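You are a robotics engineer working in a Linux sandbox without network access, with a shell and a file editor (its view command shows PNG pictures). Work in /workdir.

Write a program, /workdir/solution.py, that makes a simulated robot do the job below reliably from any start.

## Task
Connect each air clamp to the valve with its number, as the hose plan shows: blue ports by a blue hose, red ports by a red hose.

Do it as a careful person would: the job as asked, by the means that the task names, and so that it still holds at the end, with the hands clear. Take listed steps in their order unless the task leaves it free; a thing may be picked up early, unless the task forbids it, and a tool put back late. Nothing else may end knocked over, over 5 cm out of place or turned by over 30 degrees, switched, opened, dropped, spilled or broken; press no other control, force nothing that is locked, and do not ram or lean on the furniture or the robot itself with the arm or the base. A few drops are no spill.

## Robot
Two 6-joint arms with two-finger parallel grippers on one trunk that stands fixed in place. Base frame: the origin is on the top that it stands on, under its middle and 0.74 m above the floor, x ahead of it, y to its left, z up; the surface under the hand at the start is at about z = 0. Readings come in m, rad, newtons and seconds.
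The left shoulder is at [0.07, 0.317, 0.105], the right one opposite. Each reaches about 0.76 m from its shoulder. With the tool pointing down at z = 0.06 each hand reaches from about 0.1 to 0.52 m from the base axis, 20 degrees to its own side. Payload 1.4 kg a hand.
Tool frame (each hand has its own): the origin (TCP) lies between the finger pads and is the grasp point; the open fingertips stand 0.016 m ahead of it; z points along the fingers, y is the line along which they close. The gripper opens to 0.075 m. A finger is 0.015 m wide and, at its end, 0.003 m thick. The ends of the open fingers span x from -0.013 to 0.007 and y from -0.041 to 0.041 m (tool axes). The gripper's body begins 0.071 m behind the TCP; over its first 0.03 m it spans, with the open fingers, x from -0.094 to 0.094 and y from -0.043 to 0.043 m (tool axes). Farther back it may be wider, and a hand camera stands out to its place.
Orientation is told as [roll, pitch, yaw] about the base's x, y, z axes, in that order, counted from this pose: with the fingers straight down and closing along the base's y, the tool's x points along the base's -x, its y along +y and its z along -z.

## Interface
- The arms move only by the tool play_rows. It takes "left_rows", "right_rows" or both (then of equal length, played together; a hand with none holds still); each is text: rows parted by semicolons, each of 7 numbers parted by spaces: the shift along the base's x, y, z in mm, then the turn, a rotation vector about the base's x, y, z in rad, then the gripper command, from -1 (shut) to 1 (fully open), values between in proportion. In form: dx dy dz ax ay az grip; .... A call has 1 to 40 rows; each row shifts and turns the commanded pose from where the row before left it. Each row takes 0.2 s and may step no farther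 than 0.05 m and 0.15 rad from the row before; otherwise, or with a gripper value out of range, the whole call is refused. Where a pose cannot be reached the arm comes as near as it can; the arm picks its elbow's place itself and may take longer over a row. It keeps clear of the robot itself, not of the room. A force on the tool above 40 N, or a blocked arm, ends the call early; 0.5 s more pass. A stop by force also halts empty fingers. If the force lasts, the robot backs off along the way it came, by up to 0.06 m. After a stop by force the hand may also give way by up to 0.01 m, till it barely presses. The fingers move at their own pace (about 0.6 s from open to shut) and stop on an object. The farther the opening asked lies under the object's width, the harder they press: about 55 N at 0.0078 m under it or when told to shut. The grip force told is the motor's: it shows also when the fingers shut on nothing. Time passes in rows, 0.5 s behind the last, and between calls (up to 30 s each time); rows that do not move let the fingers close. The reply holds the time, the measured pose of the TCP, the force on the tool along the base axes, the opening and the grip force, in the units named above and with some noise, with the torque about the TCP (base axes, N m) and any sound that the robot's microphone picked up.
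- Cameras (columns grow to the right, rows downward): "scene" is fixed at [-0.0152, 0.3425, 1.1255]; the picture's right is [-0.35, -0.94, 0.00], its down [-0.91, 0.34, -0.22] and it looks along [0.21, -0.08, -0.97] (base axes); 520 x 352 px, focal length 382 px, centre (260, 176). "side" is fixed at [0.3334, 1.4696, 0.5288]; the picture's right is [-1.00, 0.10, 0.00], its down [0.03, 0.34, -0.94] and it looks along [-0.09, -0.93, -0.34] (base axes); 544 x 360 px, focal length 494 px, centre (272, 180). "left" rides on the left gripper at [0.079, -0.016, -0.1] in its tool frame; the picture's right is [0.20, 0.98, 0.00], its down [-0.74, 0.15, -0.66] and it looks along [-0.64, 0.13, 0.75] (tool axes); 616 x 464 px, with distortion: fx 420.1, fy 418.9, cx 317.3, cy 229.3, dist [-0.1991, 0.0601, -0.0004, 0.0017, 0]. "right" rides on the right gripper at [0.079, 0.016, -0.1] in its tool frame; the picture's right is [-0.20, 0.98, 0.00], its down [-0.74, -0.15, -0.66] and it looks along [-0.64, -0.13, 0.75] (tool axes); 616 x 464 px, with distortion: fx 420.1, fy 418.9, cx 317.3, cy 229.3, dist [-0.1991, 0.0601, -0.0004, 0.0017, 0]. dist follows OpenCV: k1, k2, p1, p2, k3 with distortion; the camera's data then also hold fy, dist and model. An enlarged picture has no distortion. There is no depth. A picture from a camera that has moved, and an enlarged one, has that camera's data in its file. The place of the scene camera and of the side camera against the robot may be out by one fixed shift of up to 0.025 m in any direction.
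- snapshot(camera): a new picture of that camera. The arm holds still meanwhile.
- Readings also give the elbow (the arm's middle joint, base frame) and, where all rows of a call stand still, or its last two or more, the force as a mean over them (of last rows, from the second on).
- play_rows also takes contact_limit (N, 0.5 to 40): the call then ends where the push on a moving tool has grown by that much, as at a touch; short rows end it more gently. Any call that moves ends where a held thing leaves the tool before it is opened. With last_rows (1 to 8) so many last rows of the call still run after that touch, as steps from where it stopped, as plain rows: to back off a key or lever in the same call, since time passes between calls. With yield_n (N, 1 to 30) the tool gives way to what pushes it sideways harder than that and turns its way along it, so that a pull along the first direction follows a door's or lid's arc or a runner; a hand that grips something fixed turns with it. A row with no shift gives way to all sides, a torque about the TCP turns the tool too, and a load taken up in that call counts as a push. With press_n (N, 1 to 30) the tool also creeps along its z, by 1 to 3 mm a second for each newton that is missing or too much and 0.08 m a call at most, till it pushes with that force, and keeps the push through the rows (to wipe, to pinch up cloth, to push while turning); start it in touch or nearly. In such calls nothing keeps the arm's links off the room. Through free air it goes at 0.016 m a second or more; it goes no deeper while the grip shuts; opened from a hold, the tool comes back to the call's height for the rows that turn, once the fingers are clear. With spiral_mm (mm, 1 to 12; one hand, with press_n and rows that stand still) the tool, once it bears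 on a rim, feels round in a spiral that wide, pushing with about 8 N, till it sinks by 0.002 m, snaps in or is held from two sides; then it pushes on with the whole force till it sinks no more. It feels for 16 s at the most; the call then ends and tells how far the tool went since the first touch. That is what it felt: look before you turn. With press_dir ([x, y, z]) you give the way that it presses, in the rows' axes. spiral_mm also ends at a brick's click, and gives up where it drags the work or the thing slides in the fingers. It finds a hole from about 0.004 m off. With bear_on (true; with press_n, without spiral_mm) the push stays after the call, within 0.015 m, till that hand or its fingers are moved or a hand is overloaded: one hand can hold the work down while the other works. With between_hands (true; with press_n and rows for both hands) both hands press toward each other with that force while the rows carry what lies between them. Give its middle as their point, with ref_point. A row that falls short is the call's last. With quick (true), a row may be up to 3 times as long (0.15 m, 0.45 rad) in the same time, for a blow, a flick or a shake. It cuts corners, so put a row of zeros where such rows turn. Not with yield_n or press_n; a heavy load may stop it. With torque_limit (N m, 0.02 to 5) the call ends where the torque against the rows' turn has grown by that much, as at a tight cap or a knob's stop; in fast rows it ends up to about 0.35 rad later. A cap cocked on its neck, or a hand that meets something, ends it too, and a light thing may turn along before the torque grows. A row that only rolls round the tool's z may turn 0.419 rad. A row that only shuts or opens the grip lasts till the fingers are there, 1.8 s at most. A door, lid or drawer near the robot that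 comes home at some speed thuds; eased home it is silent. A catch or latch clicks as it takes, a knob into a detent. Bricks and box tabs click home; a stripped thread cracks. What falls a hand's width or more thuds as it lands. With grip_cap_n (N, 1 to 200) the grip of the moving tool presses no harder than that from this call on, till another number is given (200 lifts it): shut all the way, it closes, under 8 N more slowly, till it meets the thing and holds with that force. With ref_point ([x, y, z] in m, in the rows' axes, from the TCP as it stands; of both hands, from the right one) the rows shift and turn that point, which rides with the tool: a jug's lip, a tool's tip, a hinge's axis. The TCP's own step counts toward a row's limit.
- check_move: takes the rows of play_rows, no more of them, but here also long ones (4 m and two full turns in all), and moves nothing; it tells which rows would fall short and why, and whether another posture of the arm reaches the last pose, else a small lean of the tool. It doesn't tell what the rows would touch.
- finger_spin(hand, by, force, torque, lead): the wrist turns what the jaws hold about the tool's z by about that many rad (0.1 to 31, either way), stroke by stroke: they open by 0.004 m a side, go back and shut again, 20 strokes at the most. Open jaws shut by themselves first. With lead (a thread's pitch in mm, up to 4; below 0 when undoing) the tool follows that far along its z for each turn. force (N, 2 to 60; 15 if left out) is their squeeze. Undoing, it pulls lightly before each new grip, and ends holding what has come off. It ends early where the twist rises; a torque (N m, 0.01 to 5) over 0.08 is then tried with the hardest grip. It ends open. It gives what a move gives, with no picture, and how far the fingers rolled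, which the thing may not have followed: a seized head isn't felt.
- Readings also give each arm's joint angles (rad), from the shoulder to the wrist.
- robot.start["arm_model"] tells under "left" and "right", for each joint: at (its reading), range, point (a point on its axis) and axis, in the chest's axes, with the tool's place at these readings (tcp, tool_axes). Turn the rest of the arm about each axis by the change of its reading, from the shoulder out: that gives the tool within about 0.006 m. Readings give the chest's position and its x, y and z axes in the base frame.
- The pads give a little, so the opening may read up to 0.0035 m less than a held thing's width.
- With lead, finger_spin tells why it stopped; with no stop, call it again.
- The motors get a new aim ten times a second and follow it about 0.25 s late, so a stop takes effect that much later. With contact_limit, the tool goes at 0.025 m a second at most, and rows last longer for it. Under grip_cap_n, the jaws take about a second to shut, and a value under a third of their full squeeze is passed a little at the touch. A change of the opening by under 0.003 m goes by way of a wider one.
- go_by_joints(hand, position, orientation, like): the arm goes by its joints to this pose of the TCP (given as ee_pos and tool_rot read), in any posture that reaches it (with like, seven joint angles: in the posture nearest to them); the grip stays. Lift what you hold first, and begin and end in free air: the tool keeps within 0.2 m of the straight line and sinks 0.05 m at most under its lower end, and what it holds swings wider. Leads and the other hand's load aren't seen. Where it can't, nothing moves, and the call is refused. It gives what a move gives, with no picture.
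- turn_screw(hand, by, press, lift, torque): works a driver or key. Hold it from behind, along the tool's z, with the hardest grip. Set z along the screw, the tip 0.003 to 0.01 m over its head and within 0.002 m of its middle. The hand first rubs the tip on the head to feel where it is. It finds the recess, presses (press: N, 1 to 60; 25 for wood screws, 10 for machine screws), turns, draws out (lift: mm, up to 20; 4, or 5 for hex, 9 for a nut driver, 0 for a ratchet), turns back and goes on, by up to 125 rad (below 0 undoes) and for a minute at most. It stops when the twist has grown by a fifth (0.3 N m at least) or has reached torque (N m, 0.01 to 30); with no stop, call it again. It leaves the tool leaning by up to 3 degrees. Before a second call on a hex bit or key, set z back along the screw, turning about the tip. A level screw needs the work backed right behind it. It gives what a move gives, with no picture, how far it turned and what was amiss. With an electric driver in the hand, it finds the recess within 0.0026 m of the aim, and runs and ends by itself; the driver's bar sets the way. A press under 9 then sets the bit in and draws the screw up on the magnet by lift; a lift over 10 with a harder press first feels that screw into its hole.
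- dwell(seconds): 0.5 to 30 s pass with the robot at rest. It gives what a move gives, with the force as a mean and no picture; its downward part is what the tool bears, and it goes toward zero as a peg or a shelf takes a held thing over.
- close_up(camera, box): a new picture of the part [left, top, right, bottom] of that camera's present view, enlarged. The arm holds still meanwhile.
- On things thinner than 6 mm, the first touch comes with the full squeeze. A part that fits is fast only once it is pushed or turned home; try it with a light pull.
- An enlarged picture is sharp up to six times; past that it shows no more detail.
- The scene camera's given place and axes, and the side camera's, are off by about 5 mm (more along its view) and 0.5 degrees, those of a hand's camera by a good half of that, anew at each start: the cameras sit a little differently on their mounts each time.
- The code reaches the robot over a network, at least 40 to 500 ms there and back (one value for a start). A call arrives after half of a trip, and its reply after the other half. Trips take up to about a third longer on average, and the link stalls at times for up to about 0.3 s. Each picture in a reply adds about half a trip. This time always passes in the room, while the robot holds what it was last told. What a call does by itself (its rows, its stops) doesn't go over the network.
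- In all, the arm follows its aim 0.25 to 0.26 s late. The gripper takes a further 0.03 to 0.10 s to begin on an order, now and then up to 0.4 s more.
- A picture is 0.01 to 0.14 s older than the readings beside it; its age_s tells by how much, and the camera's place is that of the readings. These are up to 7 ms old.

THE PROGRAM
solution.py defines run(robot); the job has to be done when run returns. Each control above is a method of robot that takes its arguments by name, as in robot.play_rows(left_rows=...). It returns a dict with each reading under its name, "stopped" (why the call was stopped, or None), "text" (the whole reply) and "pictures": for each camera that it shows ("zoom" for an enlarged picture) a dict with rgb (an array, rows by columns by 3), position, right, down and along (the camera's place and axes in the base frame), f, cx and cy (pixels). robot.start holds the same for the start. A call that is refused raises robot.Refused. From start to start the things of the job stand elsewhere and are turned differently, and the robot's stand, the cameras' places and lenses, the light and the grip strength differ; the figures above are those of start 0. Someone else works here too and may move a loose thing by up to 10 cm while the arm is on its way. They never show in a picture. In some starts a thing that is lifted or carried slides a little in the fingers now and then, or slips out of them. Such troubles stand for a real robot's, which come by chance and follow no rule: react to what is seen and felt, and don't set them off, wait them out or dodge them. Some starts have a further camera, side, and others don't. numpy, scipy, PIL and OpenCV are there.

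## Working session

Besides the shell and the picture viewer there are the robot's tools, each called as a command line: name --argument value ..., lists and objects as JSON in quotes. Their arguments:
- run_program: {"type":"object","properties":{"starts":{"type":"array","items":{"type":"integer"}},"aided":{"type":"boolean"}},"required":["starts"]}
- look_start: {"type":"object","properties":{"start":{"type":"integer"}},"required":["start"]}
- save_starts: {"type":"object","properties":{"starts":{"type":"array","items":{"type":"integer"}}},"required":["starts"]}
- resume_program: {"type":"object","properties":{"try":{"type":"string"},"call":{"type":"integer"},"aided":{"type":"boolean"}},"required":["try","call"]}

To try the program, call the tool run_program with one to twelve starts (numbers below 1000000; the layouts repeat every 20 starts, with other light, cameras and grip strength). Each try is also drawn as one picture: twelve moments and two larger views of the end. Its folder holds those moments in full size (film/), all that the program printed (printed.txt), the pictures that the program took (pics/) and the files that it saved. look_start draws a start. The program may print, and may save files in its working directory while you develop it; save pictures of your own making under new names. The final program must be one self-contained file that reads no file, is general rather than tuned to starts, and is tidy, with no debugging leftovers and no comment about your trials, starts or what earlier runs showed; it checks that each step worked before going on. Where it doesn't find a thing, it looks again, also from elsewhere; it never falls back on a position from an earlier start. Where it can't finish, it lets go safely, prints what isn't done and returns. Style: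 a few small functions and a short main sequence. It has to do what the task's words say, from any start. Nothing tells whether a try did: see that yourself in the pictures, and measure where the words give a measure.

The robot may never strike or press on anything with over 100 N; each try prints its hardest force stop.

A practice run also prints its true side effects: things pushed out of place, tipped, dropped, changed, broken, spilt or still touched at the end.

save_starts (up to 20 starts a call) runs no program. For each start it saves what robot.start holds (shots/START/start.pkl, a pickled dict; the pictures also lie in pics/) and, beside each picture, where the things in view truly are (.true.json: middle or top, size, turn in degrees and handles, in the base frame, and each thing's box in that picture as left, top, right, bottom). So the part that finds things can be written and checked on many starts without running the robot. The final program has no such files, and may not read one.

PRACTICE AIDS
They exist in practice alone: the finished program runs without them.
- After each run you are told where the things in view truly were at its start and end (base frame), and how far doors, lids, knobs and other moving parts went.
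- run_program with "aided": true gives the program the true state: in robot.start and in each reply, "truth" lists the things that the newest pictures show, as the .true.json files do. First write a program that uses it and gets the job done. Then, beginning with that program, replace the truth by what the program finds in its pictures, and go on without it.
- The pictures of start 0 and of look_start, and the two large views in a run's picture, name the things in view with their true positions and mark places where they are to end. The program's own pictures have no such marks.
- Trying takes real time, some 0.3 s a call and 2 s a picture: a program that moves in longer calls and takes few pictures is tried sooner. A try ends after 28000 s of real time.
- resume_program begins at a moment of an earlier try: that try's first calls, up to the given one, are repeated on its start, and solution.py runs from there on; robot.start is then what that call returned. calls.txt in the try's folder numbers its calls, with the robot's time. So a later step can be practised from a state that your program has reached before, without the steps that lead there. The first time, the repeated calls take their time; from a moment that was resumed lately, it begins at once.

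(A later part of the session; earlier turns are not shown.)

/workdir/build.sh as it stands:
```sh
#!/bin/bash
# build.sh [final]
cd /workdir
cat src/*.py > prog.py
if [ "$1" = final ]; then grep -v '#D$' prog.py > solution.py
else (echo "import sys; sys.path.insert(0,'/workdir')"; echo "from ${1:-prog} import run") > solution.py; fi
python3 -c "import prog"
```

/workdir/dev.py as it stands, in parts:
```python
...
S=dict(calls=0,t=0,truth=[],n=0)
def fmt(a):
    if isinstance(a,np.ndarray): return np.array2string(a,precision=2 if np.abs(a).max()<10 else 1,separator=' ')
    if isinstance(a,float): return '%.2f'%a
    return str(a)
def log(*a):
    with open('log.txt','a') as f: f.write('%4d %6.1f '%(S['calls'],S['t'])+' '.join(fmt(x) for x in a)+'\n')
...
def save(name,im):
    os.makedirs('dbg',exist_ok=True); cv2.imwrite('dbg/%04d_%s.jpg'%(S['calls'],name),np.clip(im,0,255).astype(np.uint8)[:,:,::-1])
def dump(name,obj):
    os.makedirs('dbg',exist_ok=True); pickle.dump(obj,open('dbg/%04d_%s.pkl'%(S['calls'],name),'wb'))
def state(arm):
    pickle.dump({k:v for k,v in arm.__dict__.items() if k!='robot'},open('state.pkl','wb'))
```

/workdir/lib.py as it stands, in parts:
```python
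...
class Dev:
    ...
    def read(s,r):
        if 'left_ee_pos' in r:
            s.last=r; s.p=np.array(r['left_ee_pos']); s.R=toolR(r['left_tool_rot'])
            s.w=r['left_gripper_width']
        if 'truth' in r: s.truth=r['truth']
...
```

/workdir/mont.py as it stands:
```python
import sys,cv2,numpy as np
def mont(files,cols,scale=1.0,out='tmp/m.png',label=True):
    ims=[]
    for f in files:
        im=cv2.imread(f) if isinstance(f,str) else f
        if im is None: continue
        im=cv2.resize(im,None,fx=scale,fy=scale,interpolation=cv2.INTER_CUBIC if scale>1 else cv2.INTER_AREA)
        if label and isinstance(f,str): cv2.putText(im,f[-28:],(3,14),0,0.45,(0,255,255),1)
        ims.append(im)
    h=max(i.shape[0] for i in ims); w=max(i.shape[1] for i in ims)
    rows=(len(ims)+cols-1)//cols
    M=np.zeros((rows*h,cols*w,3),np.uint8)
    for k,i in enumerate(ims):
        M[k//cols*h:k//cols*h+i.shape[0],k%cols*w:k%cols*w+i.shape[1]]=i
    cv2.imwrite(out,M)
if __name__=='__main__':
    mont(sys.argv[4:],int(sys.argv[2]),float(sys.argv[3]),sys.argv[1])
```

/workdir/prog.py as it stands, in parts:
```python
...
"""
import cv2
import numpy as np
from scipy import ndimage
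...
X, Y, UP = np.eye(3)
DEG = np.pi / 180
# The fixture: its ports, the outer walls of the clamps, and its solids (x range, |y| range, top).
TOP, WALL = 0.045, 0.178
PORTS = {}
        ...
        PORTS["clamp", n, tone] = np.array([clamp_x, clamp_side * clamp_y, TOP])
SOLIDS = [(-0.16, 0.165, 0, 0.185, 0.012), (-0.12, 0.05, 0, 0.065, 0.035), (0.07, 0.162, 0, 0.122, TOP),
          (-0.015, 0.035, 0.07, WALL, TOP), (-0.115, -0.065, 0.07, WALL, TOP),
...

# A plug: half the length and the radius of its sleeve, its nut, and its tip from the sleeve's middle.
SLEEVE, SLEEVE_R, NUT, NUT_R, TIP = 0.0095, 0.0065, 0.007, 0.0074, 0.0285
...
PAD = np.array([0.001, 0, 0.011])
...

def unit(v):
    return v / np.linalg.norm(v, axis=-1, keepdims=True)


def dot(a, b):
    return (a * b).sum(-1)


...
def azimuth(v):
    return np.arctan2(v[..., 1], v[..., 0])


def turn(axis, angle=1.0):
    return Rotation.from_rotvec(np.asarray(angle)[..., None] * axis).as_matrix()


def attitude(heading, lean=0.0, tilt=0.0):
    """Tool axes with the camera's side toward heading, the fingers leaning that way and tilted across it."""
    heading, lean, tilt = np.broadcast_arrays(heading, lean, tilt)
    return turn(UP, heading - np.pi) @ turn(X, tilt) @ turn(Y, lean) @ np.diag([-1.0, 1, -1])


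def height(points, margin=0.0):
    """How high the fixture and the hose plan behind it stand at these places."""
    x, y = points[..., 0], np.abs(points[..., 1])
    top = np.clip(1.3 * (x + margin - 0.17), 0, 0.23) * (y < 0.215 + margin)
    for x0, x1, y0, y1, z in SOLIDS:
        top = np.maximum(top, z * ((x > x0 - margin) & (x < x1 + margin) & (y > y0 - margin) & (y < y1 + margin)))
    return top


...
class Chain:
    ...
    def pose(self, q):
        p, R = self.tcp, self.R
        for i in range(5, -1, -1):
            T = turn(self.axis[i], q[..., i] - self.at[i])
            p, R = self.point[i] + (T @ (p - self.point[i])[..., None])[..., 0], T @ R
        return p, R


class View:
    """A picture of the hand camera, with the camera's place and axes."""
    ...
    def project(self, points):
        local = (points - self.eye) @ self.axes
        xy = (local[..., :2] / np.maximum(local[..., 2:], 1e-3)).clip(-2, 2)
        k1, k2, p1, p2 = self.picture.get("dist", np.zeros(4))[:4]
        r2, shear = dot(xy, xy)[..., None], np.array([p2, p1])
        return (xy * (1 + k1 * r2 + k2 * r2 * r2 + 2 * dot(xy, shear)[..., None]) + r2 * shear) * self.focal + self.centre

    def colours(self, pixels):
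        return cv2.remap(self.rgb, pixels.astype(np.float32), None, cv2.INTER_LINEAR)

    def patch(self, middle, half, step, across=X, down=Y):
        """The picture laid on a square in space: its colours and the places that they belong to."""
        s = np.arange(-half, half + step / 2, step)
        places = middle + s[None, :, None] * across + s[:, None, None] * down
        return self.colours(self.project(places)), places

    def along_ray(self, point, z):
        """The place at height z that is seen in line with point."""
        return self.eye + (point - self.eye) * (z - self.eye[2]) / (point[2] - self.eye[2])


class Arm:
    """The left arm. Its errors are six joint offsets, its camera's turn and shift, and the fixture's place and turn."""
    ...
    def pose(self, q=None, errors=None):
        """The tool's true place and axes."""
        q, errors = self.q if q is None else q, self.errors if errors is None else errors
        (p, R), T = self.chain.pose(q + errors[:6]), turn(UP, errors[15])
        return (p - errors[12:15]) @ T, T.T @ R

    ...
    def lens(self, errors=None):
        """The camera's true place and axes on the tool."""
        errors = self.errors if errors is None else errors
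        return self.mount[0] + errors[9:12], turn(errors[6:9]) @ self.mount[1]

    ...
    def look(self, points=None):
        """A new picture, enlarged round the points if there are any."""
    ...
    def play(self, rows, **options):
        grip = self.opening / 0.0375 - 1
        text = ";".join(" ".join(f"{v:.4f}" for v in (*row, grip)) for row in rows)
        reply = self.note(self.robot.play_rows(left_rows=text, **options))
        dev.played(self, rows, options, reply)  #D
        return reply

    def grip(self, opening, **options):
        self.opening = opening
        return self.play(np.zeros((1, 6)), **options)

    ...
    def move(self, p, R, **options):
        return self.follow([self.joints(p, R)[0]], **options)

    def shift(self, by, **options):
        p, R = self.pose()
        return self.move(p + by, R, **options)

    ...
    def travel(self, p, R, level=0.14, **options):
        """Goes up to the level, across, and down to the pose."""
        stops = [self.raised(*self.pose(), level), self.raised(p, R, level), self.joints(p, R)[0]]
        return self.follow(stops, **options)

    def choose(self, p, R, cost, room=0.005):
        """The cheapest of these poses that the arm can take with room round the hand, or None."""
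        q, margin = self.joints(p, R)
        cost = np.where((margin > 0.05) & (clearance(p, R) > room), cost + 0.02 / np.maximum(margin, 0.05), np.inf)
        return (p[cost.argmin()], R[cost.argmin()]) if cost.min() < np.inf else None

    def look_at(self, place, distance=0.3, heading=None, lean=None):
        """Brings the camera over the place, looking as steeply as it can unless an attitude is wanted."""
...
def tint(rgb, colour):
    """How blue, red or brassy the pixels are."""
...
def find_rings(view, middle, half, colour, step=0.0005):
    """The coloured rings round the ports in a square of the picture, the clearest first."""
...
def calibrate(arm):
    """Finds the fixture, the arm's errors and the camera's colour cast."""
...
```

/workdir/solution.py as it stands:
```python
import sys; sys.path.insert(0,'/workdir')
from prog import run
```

```bash
cd /workdir; python3 - <<'EOF'
s=open('src/a_core.py').read()
s=s.replace('''TOP, WALL = 0.045, 0.178''','''TOP, WALL = 0.045, 0.179''')
a=s.index('SOLIDS = '); b=s.index('# A plug:')
s=s[:a]+'''SOLIDS = [(-0.15, 0.17, 0, 0.19, 0.012), (-0.135, 0.055, 0, 0.065, 0.032), (0.075, 0.16, 0, 0.12, TOP),
          (-0.017, 0.035, 0.074, WALL, TOP), (-0.117, -0.065, 0.074, WALL, TOP),
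          (0.012, 0.028, 0.04, 0.097, 0.062), (-0.088, -0.072, 0.04, 0.097, 0.062)]

'''+s[b:]
s=s.replace("1.3 * (x + margin - 0.17)","1.3 * (x + margin - 0.18)")
s=s.replace("import cv2\n","from collections import namedtuple\n\nimport cv2\n")
s=s.replace('''

def unit(v):''','''
Plug = namedtuple("Plug", "colour centre axis")


class Failed(Exception):
    """A step did not work."""


def unit(v):''')
open('src/a_core.py','w').write(s)
EOF
cat > src/c_plugs.py <<'EOF'


def spot_plugs(view, middle, half, z=SLEEVE_R):
    """Rough places of the plugs in a square of the picture: a coloured sleeve with a brass nut beside it."""
    rgb, places = view.patch(middle * [1, 1, 0] + z * UP, half, 0.0005)
    rgb, plugs = cv2.GaussianBlur(rgb, (0, 0), 1), []

    def thick(mask, size):
        return cv2.morphologyEx(mask.astype(np.uint8), cv2.MORPH_OPEN, cv2.getStructuringElement(cv2.MORPH_ELLIPSE, (size, size)))
    brass = places[thick(tint(rgb, "brass") > 0.36, 5) > 0]
    for colour in ("blue", "red"):
        parts, count = ndimage.label(thick(tint(rgb, colour) > 0.22, 17))
        for label in range(1, count + 1):
            sleeve = places[parts == label]
            centre = sleeve.mean(0)
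            nut = brass[np.linalg.norm(brass - centre, axis=1) < 0.019]
            if 450 < len(sleeve) < 3000 and len(nut) > 100 and np.linalg.norm(nut.mean(0) - centre) > 0.007:
                plugs.append(Plug(colour, centre, unit(nut.mean(0) - centre)))
    return plugs


def outline(eye):
    """A plug's edges as seen from eye, in its own axes (z to the tip): points, tangents, outward ways and parts."""
    front, edges = unit(eye * [1, 1, 0]), []
    side, nut_end = np.cross(UP, front), SLEEVE + NUT
    for sign in (1, -1):
        edges += [(z * UP + SLEEVE_R * (sign * side + 0.05 * front), UP, sign * side, "flank") for z in np.linspace(-0.008, 0.008, 9)]
        edges += [(z * UP + 0.003 * sign * side, UP, sign * side, "nipple") for z in np.linspace(0.022, 0.027, 4)]
    for angle in np.linspace(-1, 1, 13):
        rim = np.cos(angle) * front + np.sin(angle) * side
        along = np.cross(UP, rim)
        if eye[2] < SLEEVE + 0.01:
            edges.append((SLEEVE * UP + SLEEVE_R * rim, along, UP, "sleeve"))
        edges.append((-SLEEVE * UP + 0.0061 * rim * np.sign(eye[2] + SLEEVE), along, -UP, "sleeve"))
        if abs(angle) < 0.7:
            edges.append((TIP * UP + 0.0024 * rim * np.sign(TIP - eye[2]), along, UP, "nipple"))
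    corners = NUT_R * turn(UP, np.arange(7) * 60 * DEG) @ X
    seen = dot(corners[1:] + corners[:-1], eye - (corners[1:] + corners[:-1]) / 2) > 0
    for i, (corner, face) in enumerate(zip(corners, np.diff(corners, axis=0))):
        for point in corner + np.array([[0.2], [0.4], [0.6], [0.8]]) * face:
            if seen[i] != (eye[2] > nut_end):
                edges.append((point + nut_end * UP, face, UP, "nut"))
            if seen[i] and eye[2] >= SLEEVE + 0.01 and abs(dot(point, side)) < 0.9 * SLEEVE_R:
                edges.append((point + SLEEVE * UP, face, UP, "sleeve"))
        if seen[i] != seen[i - 1]:
            edges += [(corner + (SLEEVE + share * NUT) * UP, UP, corner, "nut") for share in np.linspace(0.15, 0.85, 7)]
    points, tangents, outward, parts = map(np.array, zip(*edges))
    return points, unit(tangents), unit(outward), parts


def find_edges(view, colour, points, tangents, outward, parts, reach):
    """For each point of an outline, the nearest fitting edge in the picture: pixels, normals and whether there is one."""
    pixels = view.project(points)
    normals = unit(view.project(points + 1e-4 * tangents) - pixels)[:, ::-1] * [1, -1]
    normals *= np.sign(dot(normals, view.project(points + 1e-4 * outward) - pixels))[:, None]
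    steps = np.arange(-reach - 3, reach + 3.1, 0.5)
    rgb = view.colours(pixels[:, None] + steps[:, None] * normals[:, None])
    contrast, steps = np.linalg.norm(rgb[:, 4:-8] - rgb[:, 8:-4], axis=-1), steps[6:-6]
    hue, brass, inner, outer = tint(rgb, colour), tint(rgb, "brass"), np.s_[:, :-12], np.s_[:, 12:]
    fitting = np.select([parts[:, None] == "nut", parts[:, None] == "nipple"],
                        [(brass[inner] > 0.22) & ((brass[outer] < 0.75 * brass[inner]) | (rgb[outer][..., 2] > 1.4 * rgb[inner][..., 2] + 5)),
                         (brass[inner] < 0.25) & (brass[outer] > brass[inner] + 0.04) & (brass[outer] < 0.36) & (hue[inner] < 0.15)],
                        (hue[inner] > 0.15) & (hue[outer] < 0.12))
    merit = contrast * fitting * np.exp(-(steps / reach) ** 2)
    rows, best = np.arange(len(points)), merit.argmax(1).clip(1, len(steps) - 2)
    a, b, c = (contrast[rows, best + k] for k in (-1, 0, 1))
    offsets = steps[best] + 0.25 * ((a - c) / np.minimum(a - 2 * b + c, -1e-6)).clip(-1, 1)
    return pixels + offsets[:, None] * normals, normals, merit[rows, best] > 4


def align(view, colour, centre, axes, prior, skip):
    """Slides a plug's outline onto the picture's edges. Gives the support for it, its centre and its axes."""
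    per_mm = view.focal[0] / np.linalg.norm(centre - view.eye) / 1000
    for reach in (4, 2.5, 1.5, 1, 0.6, 0.5):
        points, tangents, outward, parts = outline((view.eye - centre) @ axes)
        edges, normals, found = find_edges(view, colour, centre + points @ axes.T, tangents @ axes.T, outward @ axes.T,
                                           parts, max(2, round(reach * per_mm)))
        found &= parts != skip
        count, change = found.sum(), np.zeros(6)

        def misfit(change):
            c, A = centre + change[:3] / 1000, cv2.Rodrigues(change[3:] * DEG)[0] @ axes
            gaps = dot(view.project(c + points @ A.T) - edges, normals)[found] / max(0.15 * reach * per_mm, 0.5)
            return np.r_[gaps, prior(c, A[:, 2]), change / 30]
        for _ in range(4):
            gaps = misfit(change)
            J = np.stack([misfit(change + 0.01 * way) - gaps for way in np.eye(6)], 1) / 0.01
            weights = np.r_[1 / (1 + gaps[:count] ** 2), np.ones(len(gaps) - count)]
            change -= np.linalg.solve(J.T @ (J * weights[:, None]), J.T @ (weights * gaps))
        gaps = misfit(change)
        centre, axes = centre + change[:3] / 1000, cv2.Rodrigues(change[3:] * DEG)[0] @ axes
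    dev.S["edges"] = edges[found]  #D
    return (1 / (1 + (gaps[:count] / 1.5) ** 2)).sum() - 0.5 * (gaps[count:] ** 2).sum(), centre, axes, dev.S["edges"]


def fit_plug(view, guesses, prior, skip=""):
    """The exact pose of a plug, starting from rough ones, and the number of edge points that bear it out."""
    view = View(dict(view.picture, rgb=cv2.GaussianBlur(view.rgb, (0, 0), 0.8)), view.eye, view.axes)
    fits = []
    for colour, centre, axis in guesses:
        across = unit(np.cross(axis, view.eye - centre))
        fits += [align(view, colour, centre, np.c_[across, np.cross(axis, across), axis] @ turn(UP, roll * DEG), prior, skip)
                 for roll in (0, 15, 30, 45)]
    support, centre, axes, edges = max(fits, key=lambda fit: fit[0])
    dev.drawfit(view, centre, axes, edges, outline, support)  #D
    return Plug(colour, centre, axes[:, 2]), support
EOF
cat >> dev.py <<'EOF'
def drawfit(view,c,A,edges,outline,support):
    im=np.clip(view.rgb*1.3,0,255).astype(np.uint8).copy()
    for p in view.project(c+outline((view.eye-c)@A)[0]@A.T): cv2.circle(im,tuple(int(v) for v in p.round()),1,(0,255,0),-1)
    for p in edges: cv2.circle(im,tuple(int(v) for v in p.round()),1,(255,0,255),-1)
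    cv2.putText(im,'%d s%.0f'%(S['calls'],support),(5,im.shape[0]-8),0,0.7,(255,255,0),2)
    S['im']=im
    if not S.get('offline'): save('fit',im)
EOF
cat > src/z_main.py <<'EOF'
EOF
./build.sh; cat > t4.py <<'EOF'
from prog import *
import pickle,glob,dev
from mont import mont
d='runs/014_start8'
arm=Arm.__new__(Arm); arm.__dict__.update(pickle.load(open(d+'/state.pkl','rb'))); ims=[]
for f in sorted(glob.glob(d+'/dbg/*view.pkl'))[:8]:
    p,eye,axes,truth=pickle.load(open(f,'rb')); v=View(p,eye,axes); m=v.along_ray(eye+axes[:,2],0)
    T=[(np.array(t['centre'])-arm.errors[12:15]) for t in truth if 'plug' in t['name']]
    im=v.rgb.clip(0,255).astype(np.uint8)[:,:,::-1].copy()
    for g in spot_plugs(v,m,0.25):
        a,b=v.project(np.array([g.centre,g.centre+0.04*g.axis])).astype(int); cv2.arrowedLine(im,tuple(a),tuple(b),(0,255,0),1)
        print(g.colour,g.centre*1000,round(np.degrees(azimuth(g.axis))),min((g.centre+0.0055*g.axis-t for t in T),key=np.linalg.norm)*1000)
    ims+=[im,cv2.cvtColor((tint(v.rgb,'brass')*500).clip(0,255).astype(np.uint8),cv2.COLOR_GRAY2BGR)]
    print()
mont(ims,4,0.75,'tmp/a.png')
EOF
python3 t4.py
```

```text
blue [-179.63 -269.86    6.5 ] 92 [-1.94 -5.9  -3.19]
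blue [-139.11 -267.8     6.5 ] 90 [-1.21 -4.84 -3.19]
red [ -54.21 -247.68    6.5 ] 92 [83.5  15.27 -3.19]

blue [  75.29 -281.5     6.5 ] 84 [213.77 -18.56  -3.19]
blue [  35.12 -277.27    6.5 ] 84 [173.62 -14.34  -3.19]
blue [-180.93 -268.32    6.5 ] 88 [-2.84 -4.37 -3.19]
blue [-139.9  -266.47    6.5 ] 88 [-1.76 -3.51 -3.19]
red [ 160.93 -304.88    6.5 ] 123 [295.81 -42.83  -3.19]
red [ -12.16 -247.49    6.5 ] 89 [125.87  15.48  -3.19]
red [ -52.75 -246.71    6.5 ] 88 [85.34 16.25 -3.19]

blue [  75.22 -283.22    6.5 ] 82 [213.87 -20.31  -3.19]
blue [  34.57 -278.77    6.5 ] 84 [173.05 -15.84  -3.19]
red [ 162.42 -306.06    6.5 ] 123 [297.3  -44.01  -3.19]
red [ 196.13 -282.94    6.5 ] 122 [331.13 -20.81  -3.19]

blue [  33.47 -280.94    6.5 ] 83 [172.05 -18.02  -3.19]
red [ 196.45 -285.43    6.5 ] 110 [332.44 -22.82  -3.19]
red [ -13.42 -250.46    6.5 ] 88 [124.64  12.5   -3.19]
red [ -54.27 -249.46    6.5 ] 89 [83.75 13.5  -3.19]


blue [ 44.22 250.73   6.5 ] -103 [-0.1   6.83 -3.19]
blue [ 84.95 250.4    6.5 ] -87 [ 2.1   6.37 -3.19]
red [-55.1 277.2   6.5] -81 [ 0.67  7.23 -3.19]
red [223.86 278.83   6.5 ] -90 [ 5.73  7.8  -3.19]
red [183.15 283.52   6.5 ] -97 [ 4.41  7.52 -3.19]
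red [ -3.12 295.98   6.5 ] -82 [ 0.55  7.99 -3.19]

blue [-123.95  247.73    6.5 ] -123 [-1.07  6.6  -3.19]
blue [ 84.76 251.27   6.5 ] -91 [ 1.59  7.23 -3.19]
blue [ 44.16 251.31   6.5 ] -89 [ 1.15  7.28 -3.19]
blue [-157.95  269.72    6.5 ] -120 [-0.8   7.42 -3.19]
red [-55.57 277.46   6.5 ] -83 [-0.03  7.46 -3.19]
red [223.38 279.93   6.5 ] -95 [ 4.79  8.91 -3.19]
red [182.77 284.52   6.5 ] -93 [ 4.39  8.49 -3.19]
red [ -3.5  296.04   6.5 ] -79 [ 0.44  8.1  -3.19]

blue [-120.64  248.43    6.5 ] -105 [ 3.79  6.59 -3.19]
blue [ 88.16 249.95   6.5 ] -97 [ 4.41  5.95 -3.19]
blue [ 47.41 250.44   6.5 ] -97 [ 3.65  6.45 -3.19]
blue [-154.86  270.47    6.5 ] -120 [ 2.33  8.15 -3.19]
red [-52.25 276.51   6.5 ] -87 [ 2.94  6.48 -3.19]
red [ -0.   294.92   6.5 ] -84 [ 3.5   6.91 -3.19]
```

View /workdir/tmp/a.png

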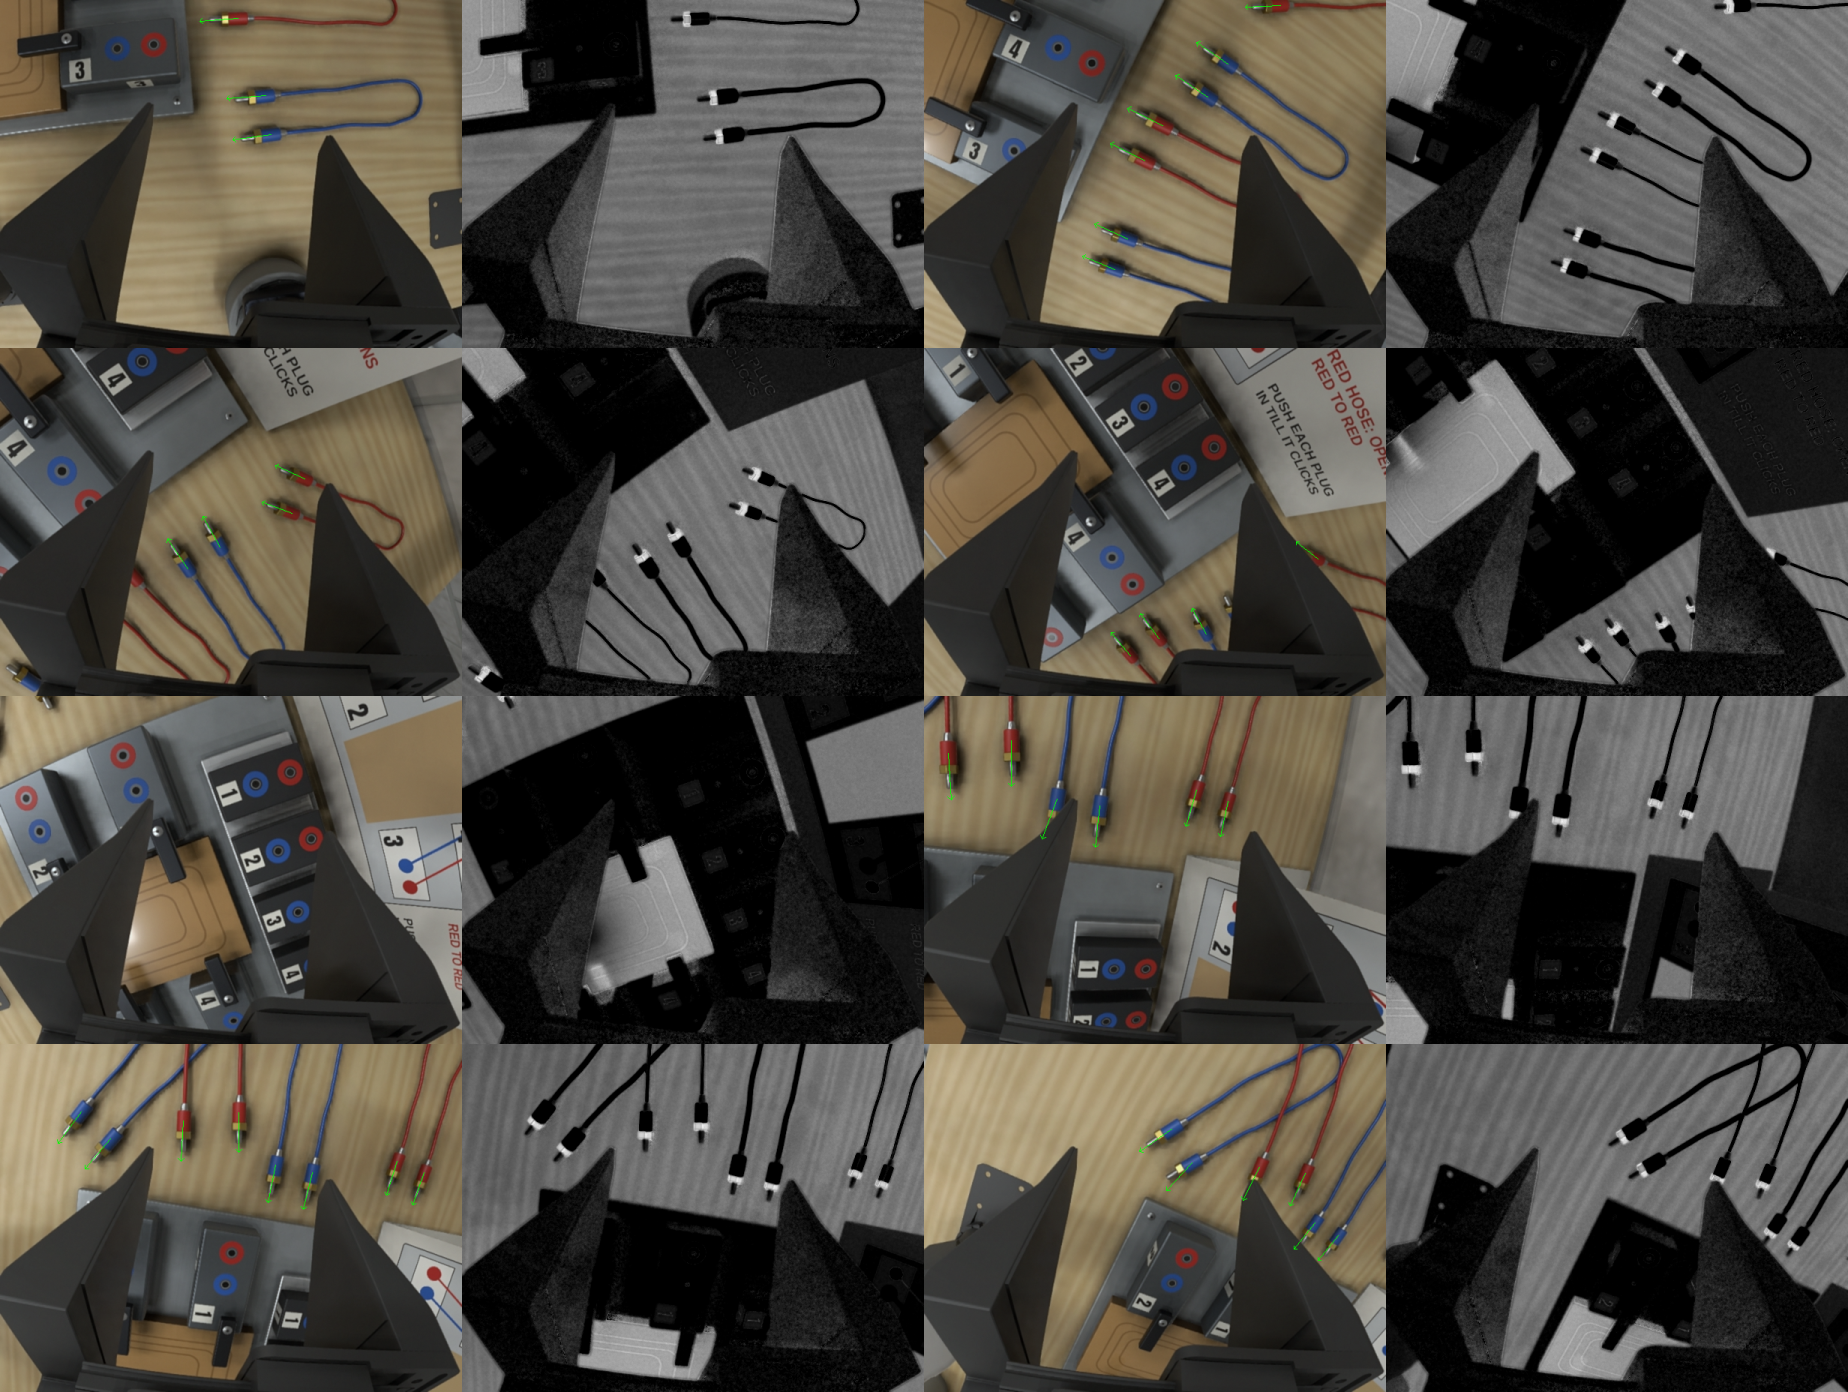

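```bash
cd /workdir; cat > src/d_steps.py <<'EOF'


def ball(centre, radius):
    return centre + radius * np.r_[np.eye(3), -np.eye(3)]


def survey(arm, side):
    """The loose plugs on one side of the fixture."""
    plugs = []
    for x in (-0.16, 0, 0.15):
        middle = np.array([x, side * 0.25, 0])
        view = arm.look_at(middle, 0.33)
        for plug in spot_plugs(view, middle, 0.16):
            if all(np.linalg.norm(plug.centre - other.centre) > 0.012 for other in plugs) and side * plug.centre[1] > 0.19:
                plugs.append(plug)
    dev.log("survey", [(p.colour, (p.centre[:2] * 1000).round().tolist(), round(np.degrees(azimuth(p.axis)))) for p in plugs])  #D
    return plugs


def grasp_pose(arm, plug):
    """A pose that takes the plug by its sleeve, with its tip on the camera's side."""
    angle, roll = DEG * np.mgrid[60:101:5, -40:41:5].reshape(2, -1, 1)
    under = turn(plug.axis, roll[:, 0]) @ unit(plug.axis * plug.axis[2] - UP)
    x, z = np.sin(angle) * plug.axis - np.cos(angle) * under, np.cos(angle) * plug.axis + np.sin(angle) * under
    R = np.stack([x, np.cross(z, x), z], -1)
    return arm.choose(plug.centre - 0.0025 * plug.axis - R @ PAD, R, (np.abs(angle - 70 * DEG) + 2 * np.abs(roll))[:, 0])


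def measure_lying(arm, plug):
    """Looks closely at a plug that lies in view."""
    view = arm.look(ball(plug.centre, 0.045))
    near = [p for p in spot_plugs(view, plug.centre, 0.04) if p.colour == plug.colour]
    if not near:
        raise Failed("the plug is not where it was")
    guess = min(near, key=lambda p: np.linalg.norm(p.centre - plug.centre))
    dev.dump("lying", (view.picture, view.eye, view.axes, guess, dev.S["truth"], arm.errors))  #D
    plug, support = fit_plug(view, [guess], lambda c, a: np.r_[(c - guess.centre) / 0.01, a[2] / 0.1])
    dev.log("lying", plug.centre * 1000, plug.axis, support, dev.truth(arm, plug))  #D
    return Plug(plug.colour, view.along_ray(plug.centre, SLEEVE_R), unit(plug.axis * [1, 1, 0]))


def pick(arm, plug):
    p, R = grasp_pose(arm, plug)
    arm.opening = 0.04
    arm.travel(p + 0.04 * UP, R)
    plug = measure_lying(arm, plug)
    p, R = grasp_pose(arm, plug)
    arm.opening = 0.025
    arm.move(p + 0.015 * UP, R, step=0.015)
    arm.move(p - 0.008 * UP, R, contact_limit=6)
    dev.log("touch", (arm.pose()[0] - p) * 1000)  #D
    arm.grip(0, grip_cap_n=25)
    if not 0.011 < arm.width < 0.016:
        raise Failed("the fingers did not close on the plug")
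    arm.shift(0.04 * UP, step=0.02)
    axis = plug.axis @ R
    return measure_held(arm, Plug(plug.colour, PAD + 0.0025 * axis, axis), [0])


def measure_held(arm, held, turns):
    """The pose of the plug between the fingers, in tool axes."""
    view = View(arm.look(ball(arm.pose()[0] + arm.pose()[1] @ held.centre, 0.032)).picture, *arm.lens())
    dev.dump("held", (view.picture, view.eye, view.axes, held, dev.S["truth"], arm.errors, arm.pose()))  #D
    axes = turn(Y, np.array(turns) * DEG) @ held.axis
    held, support = fit_plug(view, [Plug(held.colour, held.centre, axis) for axis in axes],
                             lambda c, a: np.r_[(c - held.centre * [1, 0, 1]) / [0.006, 0.001, 0.006], a[1] / 0.02], "flank")
    dev.log("held", held.centre * 1000, "phi", np.degrees(np.arctan2(held.axis[0], held.axis[2])), "out", np.degrees(held.axis[1]), "support", support, dev.truth(arm, held, True))  #D
    return held


def turn_upright(arm, held, wall_x, side):
    """Pushes the plug's tip against a clamp's outer wall, so that it swivels between the fingers."""
    R, out = attitude(-side * 90 * DEG, -20 * DEG), side * Y
    tip = held.centre + TIP * held.axis
    p = np.array([wall_x, 0, TOP - 0.007]) + (WALL + 0.012) * out - R @ tip
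    arm.travel(p, R, level=0.1)
    arm.grip(0, grip_cap_n=15)
    reach = (p + R @ PAD) @ out - (WALL + NUT_R)
    arm.move(p - (reach + 0.01) * out, R, step=0.005)
    dev.log("pivot", (arm.pose()[0] + R @ PAD) * 1000)  #D
    arm.shift(0.04 * out, step=0.02, grip_cap_n=200)
    dev.side(arm)  #D
    axis = -UP @ R
    return measure_held(arm, Plug(held.colour, PAD + 0.004 * axis, axis), [-8, 4, 16])


def insert(arm, held, key, heading):
    port, colour = PORTS[key], key[2]
    R = attitude(heading, -np.arctan2(held.axis[0], held.axis[2]))
    arm.travel(port + 0.015 * UP - R @ (held.centre + TIP * held.axis), R, level=0.13)
    view = arm.look(np.r_[ball(port, 0.02), ball(port + 0.045 * UP, 0.02)])
    dev.dump("port", (view.picture, view.eye, view.axes, held, dev.S["truth"], arm.errors, arm.pose(), key))  #D
    dev.save("port", view.rgb)  #D
    rings = find_rings(view, port, 0.008, colour, 0.00025)
    dev.log("ring", key, [((r - port) * 1000).round(1).tolist() + [round(s, 2)] for r, s in rings[:2]])  #D
    if rings:
        port = rings[0][0]
    p = port - R @ (held.centre + TIP * held.axis)
    arm.move(p + 0.004 * UP, R)
    arm.move(p + 0.003 * UP, R)
    dev.log("above", (arm.pose()[0] - p) * 1000)  #D
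    if dev.S.get("aided"): arm.look(ball(port + 0.02 * UP, 0.03)); dev.log("above", dev.truth(arm, held, True))  #D
    down = arm.chain.pose(arm.q)[1] @ (-UP @ R)
    reply = arm.play(np.zeros((2, 6)), press_n=30, spiral_mm=5, press_dir=down.tolist())
    dev.log("pressed", (arm.pose()[0] - p) * 1000)  #D
    for _ in range(5):
        if "snap" in reply["text"] or reply["force"][2] > 28 if "force" in reply else "snap" in reply["text"]:
            break
        reply = arm.shift(-0.003 * UP)
    dev.log("pushed", (arm.pose()[0] - p) * 1000)  #D
    arm.shift(0.004 * UP)
    arm.grip(0.026)
    if dev.S.get("aided"): arm.look(ball(port + 0.02 * UP, 0.03)); dev.log("in", dev.truth(arm, held, True))  #D
    arm.shift(-0.04 * R[:, 2], step=0.02)
    arm.opening = 0.075
    dev.side(arm, True)  #D
EOF
cat > src/z_main.py <<'EOF'


def run(robot):
    arm = Arm(robot)
    dev.S["aided"] = "truth" in robot.start
    calibrate(arm)
    for side, far, near in ((1, 1, 2), (-1, 4, 3)):
        plugs = survey(arm, side)
        for n, colour in ((near, "red"), (near, "blue"), (far, "red"), (far, "blue")):
            mine = sorted((p for p in plugs if p.colour == colour), key=lambda p: abs(p.centre[0] - (-0.3 if n == near else 0.3)))
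            others = mine[2:]
            for kind in ("clamp", "valve"):
                dev.log("=====", kind, n, colour)
                held = pick(arm, mine[0])
                held = turn_upright(arm, held, PORTS["clamp", n, colour][0], side)
                insert(arm, held, (kind, n, colour), -side * 90 * DEG + (0 if kind == "valve" else -side * 30 * DEG) if kind == "clamp" else np.pi)
                plugs = survey(arm, side)
                mine = sorted((p for p in plugs if p.colour == colour), key=lambda p: -min([np.linalg.norm(p.centre - o.centre) for o in others] or [0]))
        break
EOF
cat >> dev.py <<'EOF'
def truth(arm,plug,held=False):
    T=[t for t in S['truth'] if 'plug' in t['name']]
    if not T: return ''
    c,a=plug.centre,plug.axis
    if held: p,R=arm.pose(); c,a=p+R@c,R@a
    e=arm.errors; k=np.array([[np.cos(e[15]),-np.sin(e[15]),0],[np.sin(e[15]),np.cos(e[15]),0],[0,0,1]]); w=k@c+e[12:15]
    t=min(T,key=lambda t:np.linalg.norm(t['centre']-w))
    return 'TRUE %s yaw %s tilt %s | true-sleeve %s axis %s'%(t['centre'],t.get('yaw'),t.get('tilt'),fmt((t['centre']-w)*1000),fmt(a))
def side(arm,wide=False):
    cams=arm.robot.start['pictures'] if 'cams' not in S else S['cams']
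    for name in (('side','scene') if wide else ('side',)):
        if name not in cams: continue
        c=cams[name]; X=(np.array([0,0,0.05]) if wide else arm.pose()[0])+arm.errors[12:15]; d=X-c['position']; z=d@c['along']
        u=np.array([d@c['right']/z*c['f']+c['cx'],d@c['down']/z*c['f']+c['cy']]); h=c['f']*(0.24 if wide else 0.06)/z; H,W=c['rgb'].shape[:2]
        box=[max(0,u[0]-1.5*h),max(0,u[1]-h),min(W,u[0]+1.5*h),min(H,u[1]+h)]
        try: r=arm.robot.close_up(camera=name,box=[int(b) for b in box])
        except Exception as e: continue
        S['calls']+=1; save(name+('W' if wide else ''),r['pictures']['zoom']['rgb'])
EOF
./build.sh
```

```text
(no output)
```

run_program --starts '[0,8]' --aided true

```text
start 0: the program crashed; ended at 178 s after 116 calls; force stops 3, the hardest at 44 N; side effects: none; picture: runs/015_start0/film.png
truly, at the start (base frame, m): blue clamp hose middle [0.164, 0.512, 0.003]; blue hose plug middle [0.128, 0.403, 0.007], turned 172.0 degrees; blue hose plug middle [0.168, 0.398, 0.007], turned 172.0 degrees; red clamp hose middle [0.336, 0.607, 0.003]; red hose plug middle [0.293, 0.501, 0.007], turned 165.0 degrees; red hose plug middle [0.333, 0.493, 0.007], turned 169.0 degrees; blue clamp hose middle [0.402, 0.596, 0.003]; blue hose plug middle [0.386, 0.484, 0.007], turned 178.0 degrees; blue hose plug middle [0.424, 0.482, 0.007], turned -177.0 degrees; red clamp hose middle [0.52, 0.646, 0.003]; red hose plug middle [0.472, 0.542, 0.007], turned 165.0 degrees; red hose plug middle [0.511, 0.532, 0.007], turned 165.0 degrees; blue clamp hose middle [0.209, -0.124, 0.003]; blue hose plug middle [0.162, -0.021, 0.007], turned 16.0 degrees; blue hose plug middle [0.2, -0.008, 0.007], turned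 15.0 degrees; red clamp hose middle [0.294, -0.137, 0.003]
truly, at the end (base frame, m): blue clamp hose middle [0.164, 0.512, 0.003]; blue hose plug middle [0.128, 0.403, 0.007], turned 172.0 degrees; blue hose plug middle [0.168, 0.398, 0.007], turned 172.0 degrees; red clamp hose middle [0.396, 0.406, 0.061]; red hose plug middle [0.265, 0.409, 0.055], turned 92.0 degrees; red hose plug middle [0.528, 0.294, 0.022], turned 171.0 degrees; blue clamp hose middle [0.286, 0.467, 0.038]; blue hose plug middle [0.265, 0.377, 0.055], turned 91.0 degrees; blue hose plug middle [0.431, 0.475, 0.007], turned -102.0 degrees; red clamp hose middle [0.52, 0.646, 0.003]; red hose plug middle [0.472, 0.542, 0.007], turned 165.0 degrees; red hose plug middle [0.511, 0.532, 0.007], turned 165.0 degrees; blue clamp hose middle [0.209, -0.124, 0.003]; blue hose plug middle [0.162, -0.021, 0.007], turned 16.0 degrees; blue hose plug middle [0.2, -0.008, 0.007], turned 15.0 degrees; red clamp hose middle [0.294, -0.137, 0.003]
Traceback (most recent call last):
  File "/workdir/prog.py", line 620, in run
    held = pick(arm, mine[0])
  File "/workdir/prog.py", line 533, in pick
    p, R = grasp_pose(arm, plug)
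    ^^^^
TypeError: cannot unpack non-iterable NoneType object

start 8: the program crashed; ended at 95 s after 54 calls; force stops 1, the hardest at 48 N; side effects: none; picture: runs/015_start8/film.png
truly, at the start (base frame, m): blue clamp hose middle [0.273, 0.594, 0.003]; blue hose plug middle [0.195, 0.509, 0.007], turned 149.0 degrees; blue hose plug middle [0.229, 0.488, 0.007], turned 147.0 degrees; red clamp hose middle [0.304, 0.635, 0.005]; red hose plug middle [0.3, 0.516, 0.007], turned -174.0 degrees; red hose plug middle [0.352, 0.534, 0.007], turned -170.0 degrees; blue clamp hose middle [0.418, 0.603, 0.003]; blue hose plug middle [0.398, 0.49, 0.007], turned 180.0 degrees; blue hose plug middle [0.438, 0.49, 0.007], turned 180.0 degrees; red clamp hose middle [0.566, 0.632, 0.003]; red hose plug middle [0.533, 0.522, 0.007], turned 174.0 degrees; red hose plug middle [0.573, 0.517, 0.007], turned 174.0 degrees; blue clamp hose middle [0.202, -0.119, 0.003]; blue hose plug middle [0.177, -0.007, 0.007], turned 3.0 degrees; blue hose plug middle [0.217, -0.006, 0.007], turned 3.0 degrees; red clamp hose middle [0.32, -0.1, 0.003]
truly, at the end (base frame, m): blue clamp hose middle [0.273, 0.594, 0.003]; blue hose plug middle [0.195, 0.509, 0.007], turned 149.0 degrees; blue hose plug middle [0.229, 0.488, 0.007], turned 147.0 degrees; red clamp hose middle [0.25, 0.493, 0.031]; red hose plug middle [0.287, 0.387, 0.051], turned 160.0 degrees; red hose plug middle [0.369, 0.514, 0.007], turned -85.0 degrees; blue clamp hose middle [0.418, 0.603, 0.003]; blue hose plug middle [0.398, 0.49, 0.007], turned 179.0 degrees; blue hose plug middle [0.438, 0.49, 0.007], turned 180.0 degrees; red clamp hose middle [0.566, 0.632, 0.003]; red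 hose plug middle [0.533, 0.522, 0.007], turned 174.0 degrees; red hose plug middle [0.573, 0.517, 0.007], turned 174.0 degrees; blue clamp hose middle [0.202, -0.119, 0.003]; blue hose plug middle [0.177, -0.007, 0.007], turned 3.0 degrees; blue hose plug middle [0.217, -0.006, 0.007], turned 3.0 degrees; red clamp hose middle [0.32, -0.1, 0.003]
Traceback (most recent call last):
  File "/workdir/prog.py", line 620, in run
    held = pick(arm, mine[0])
  File "/workdir/prog.py", line 533, in pick
    p, R = grasp_pose(arm, plug)
    ^^^^
TypeError: cannot unpack non-iterable NoneType object
```

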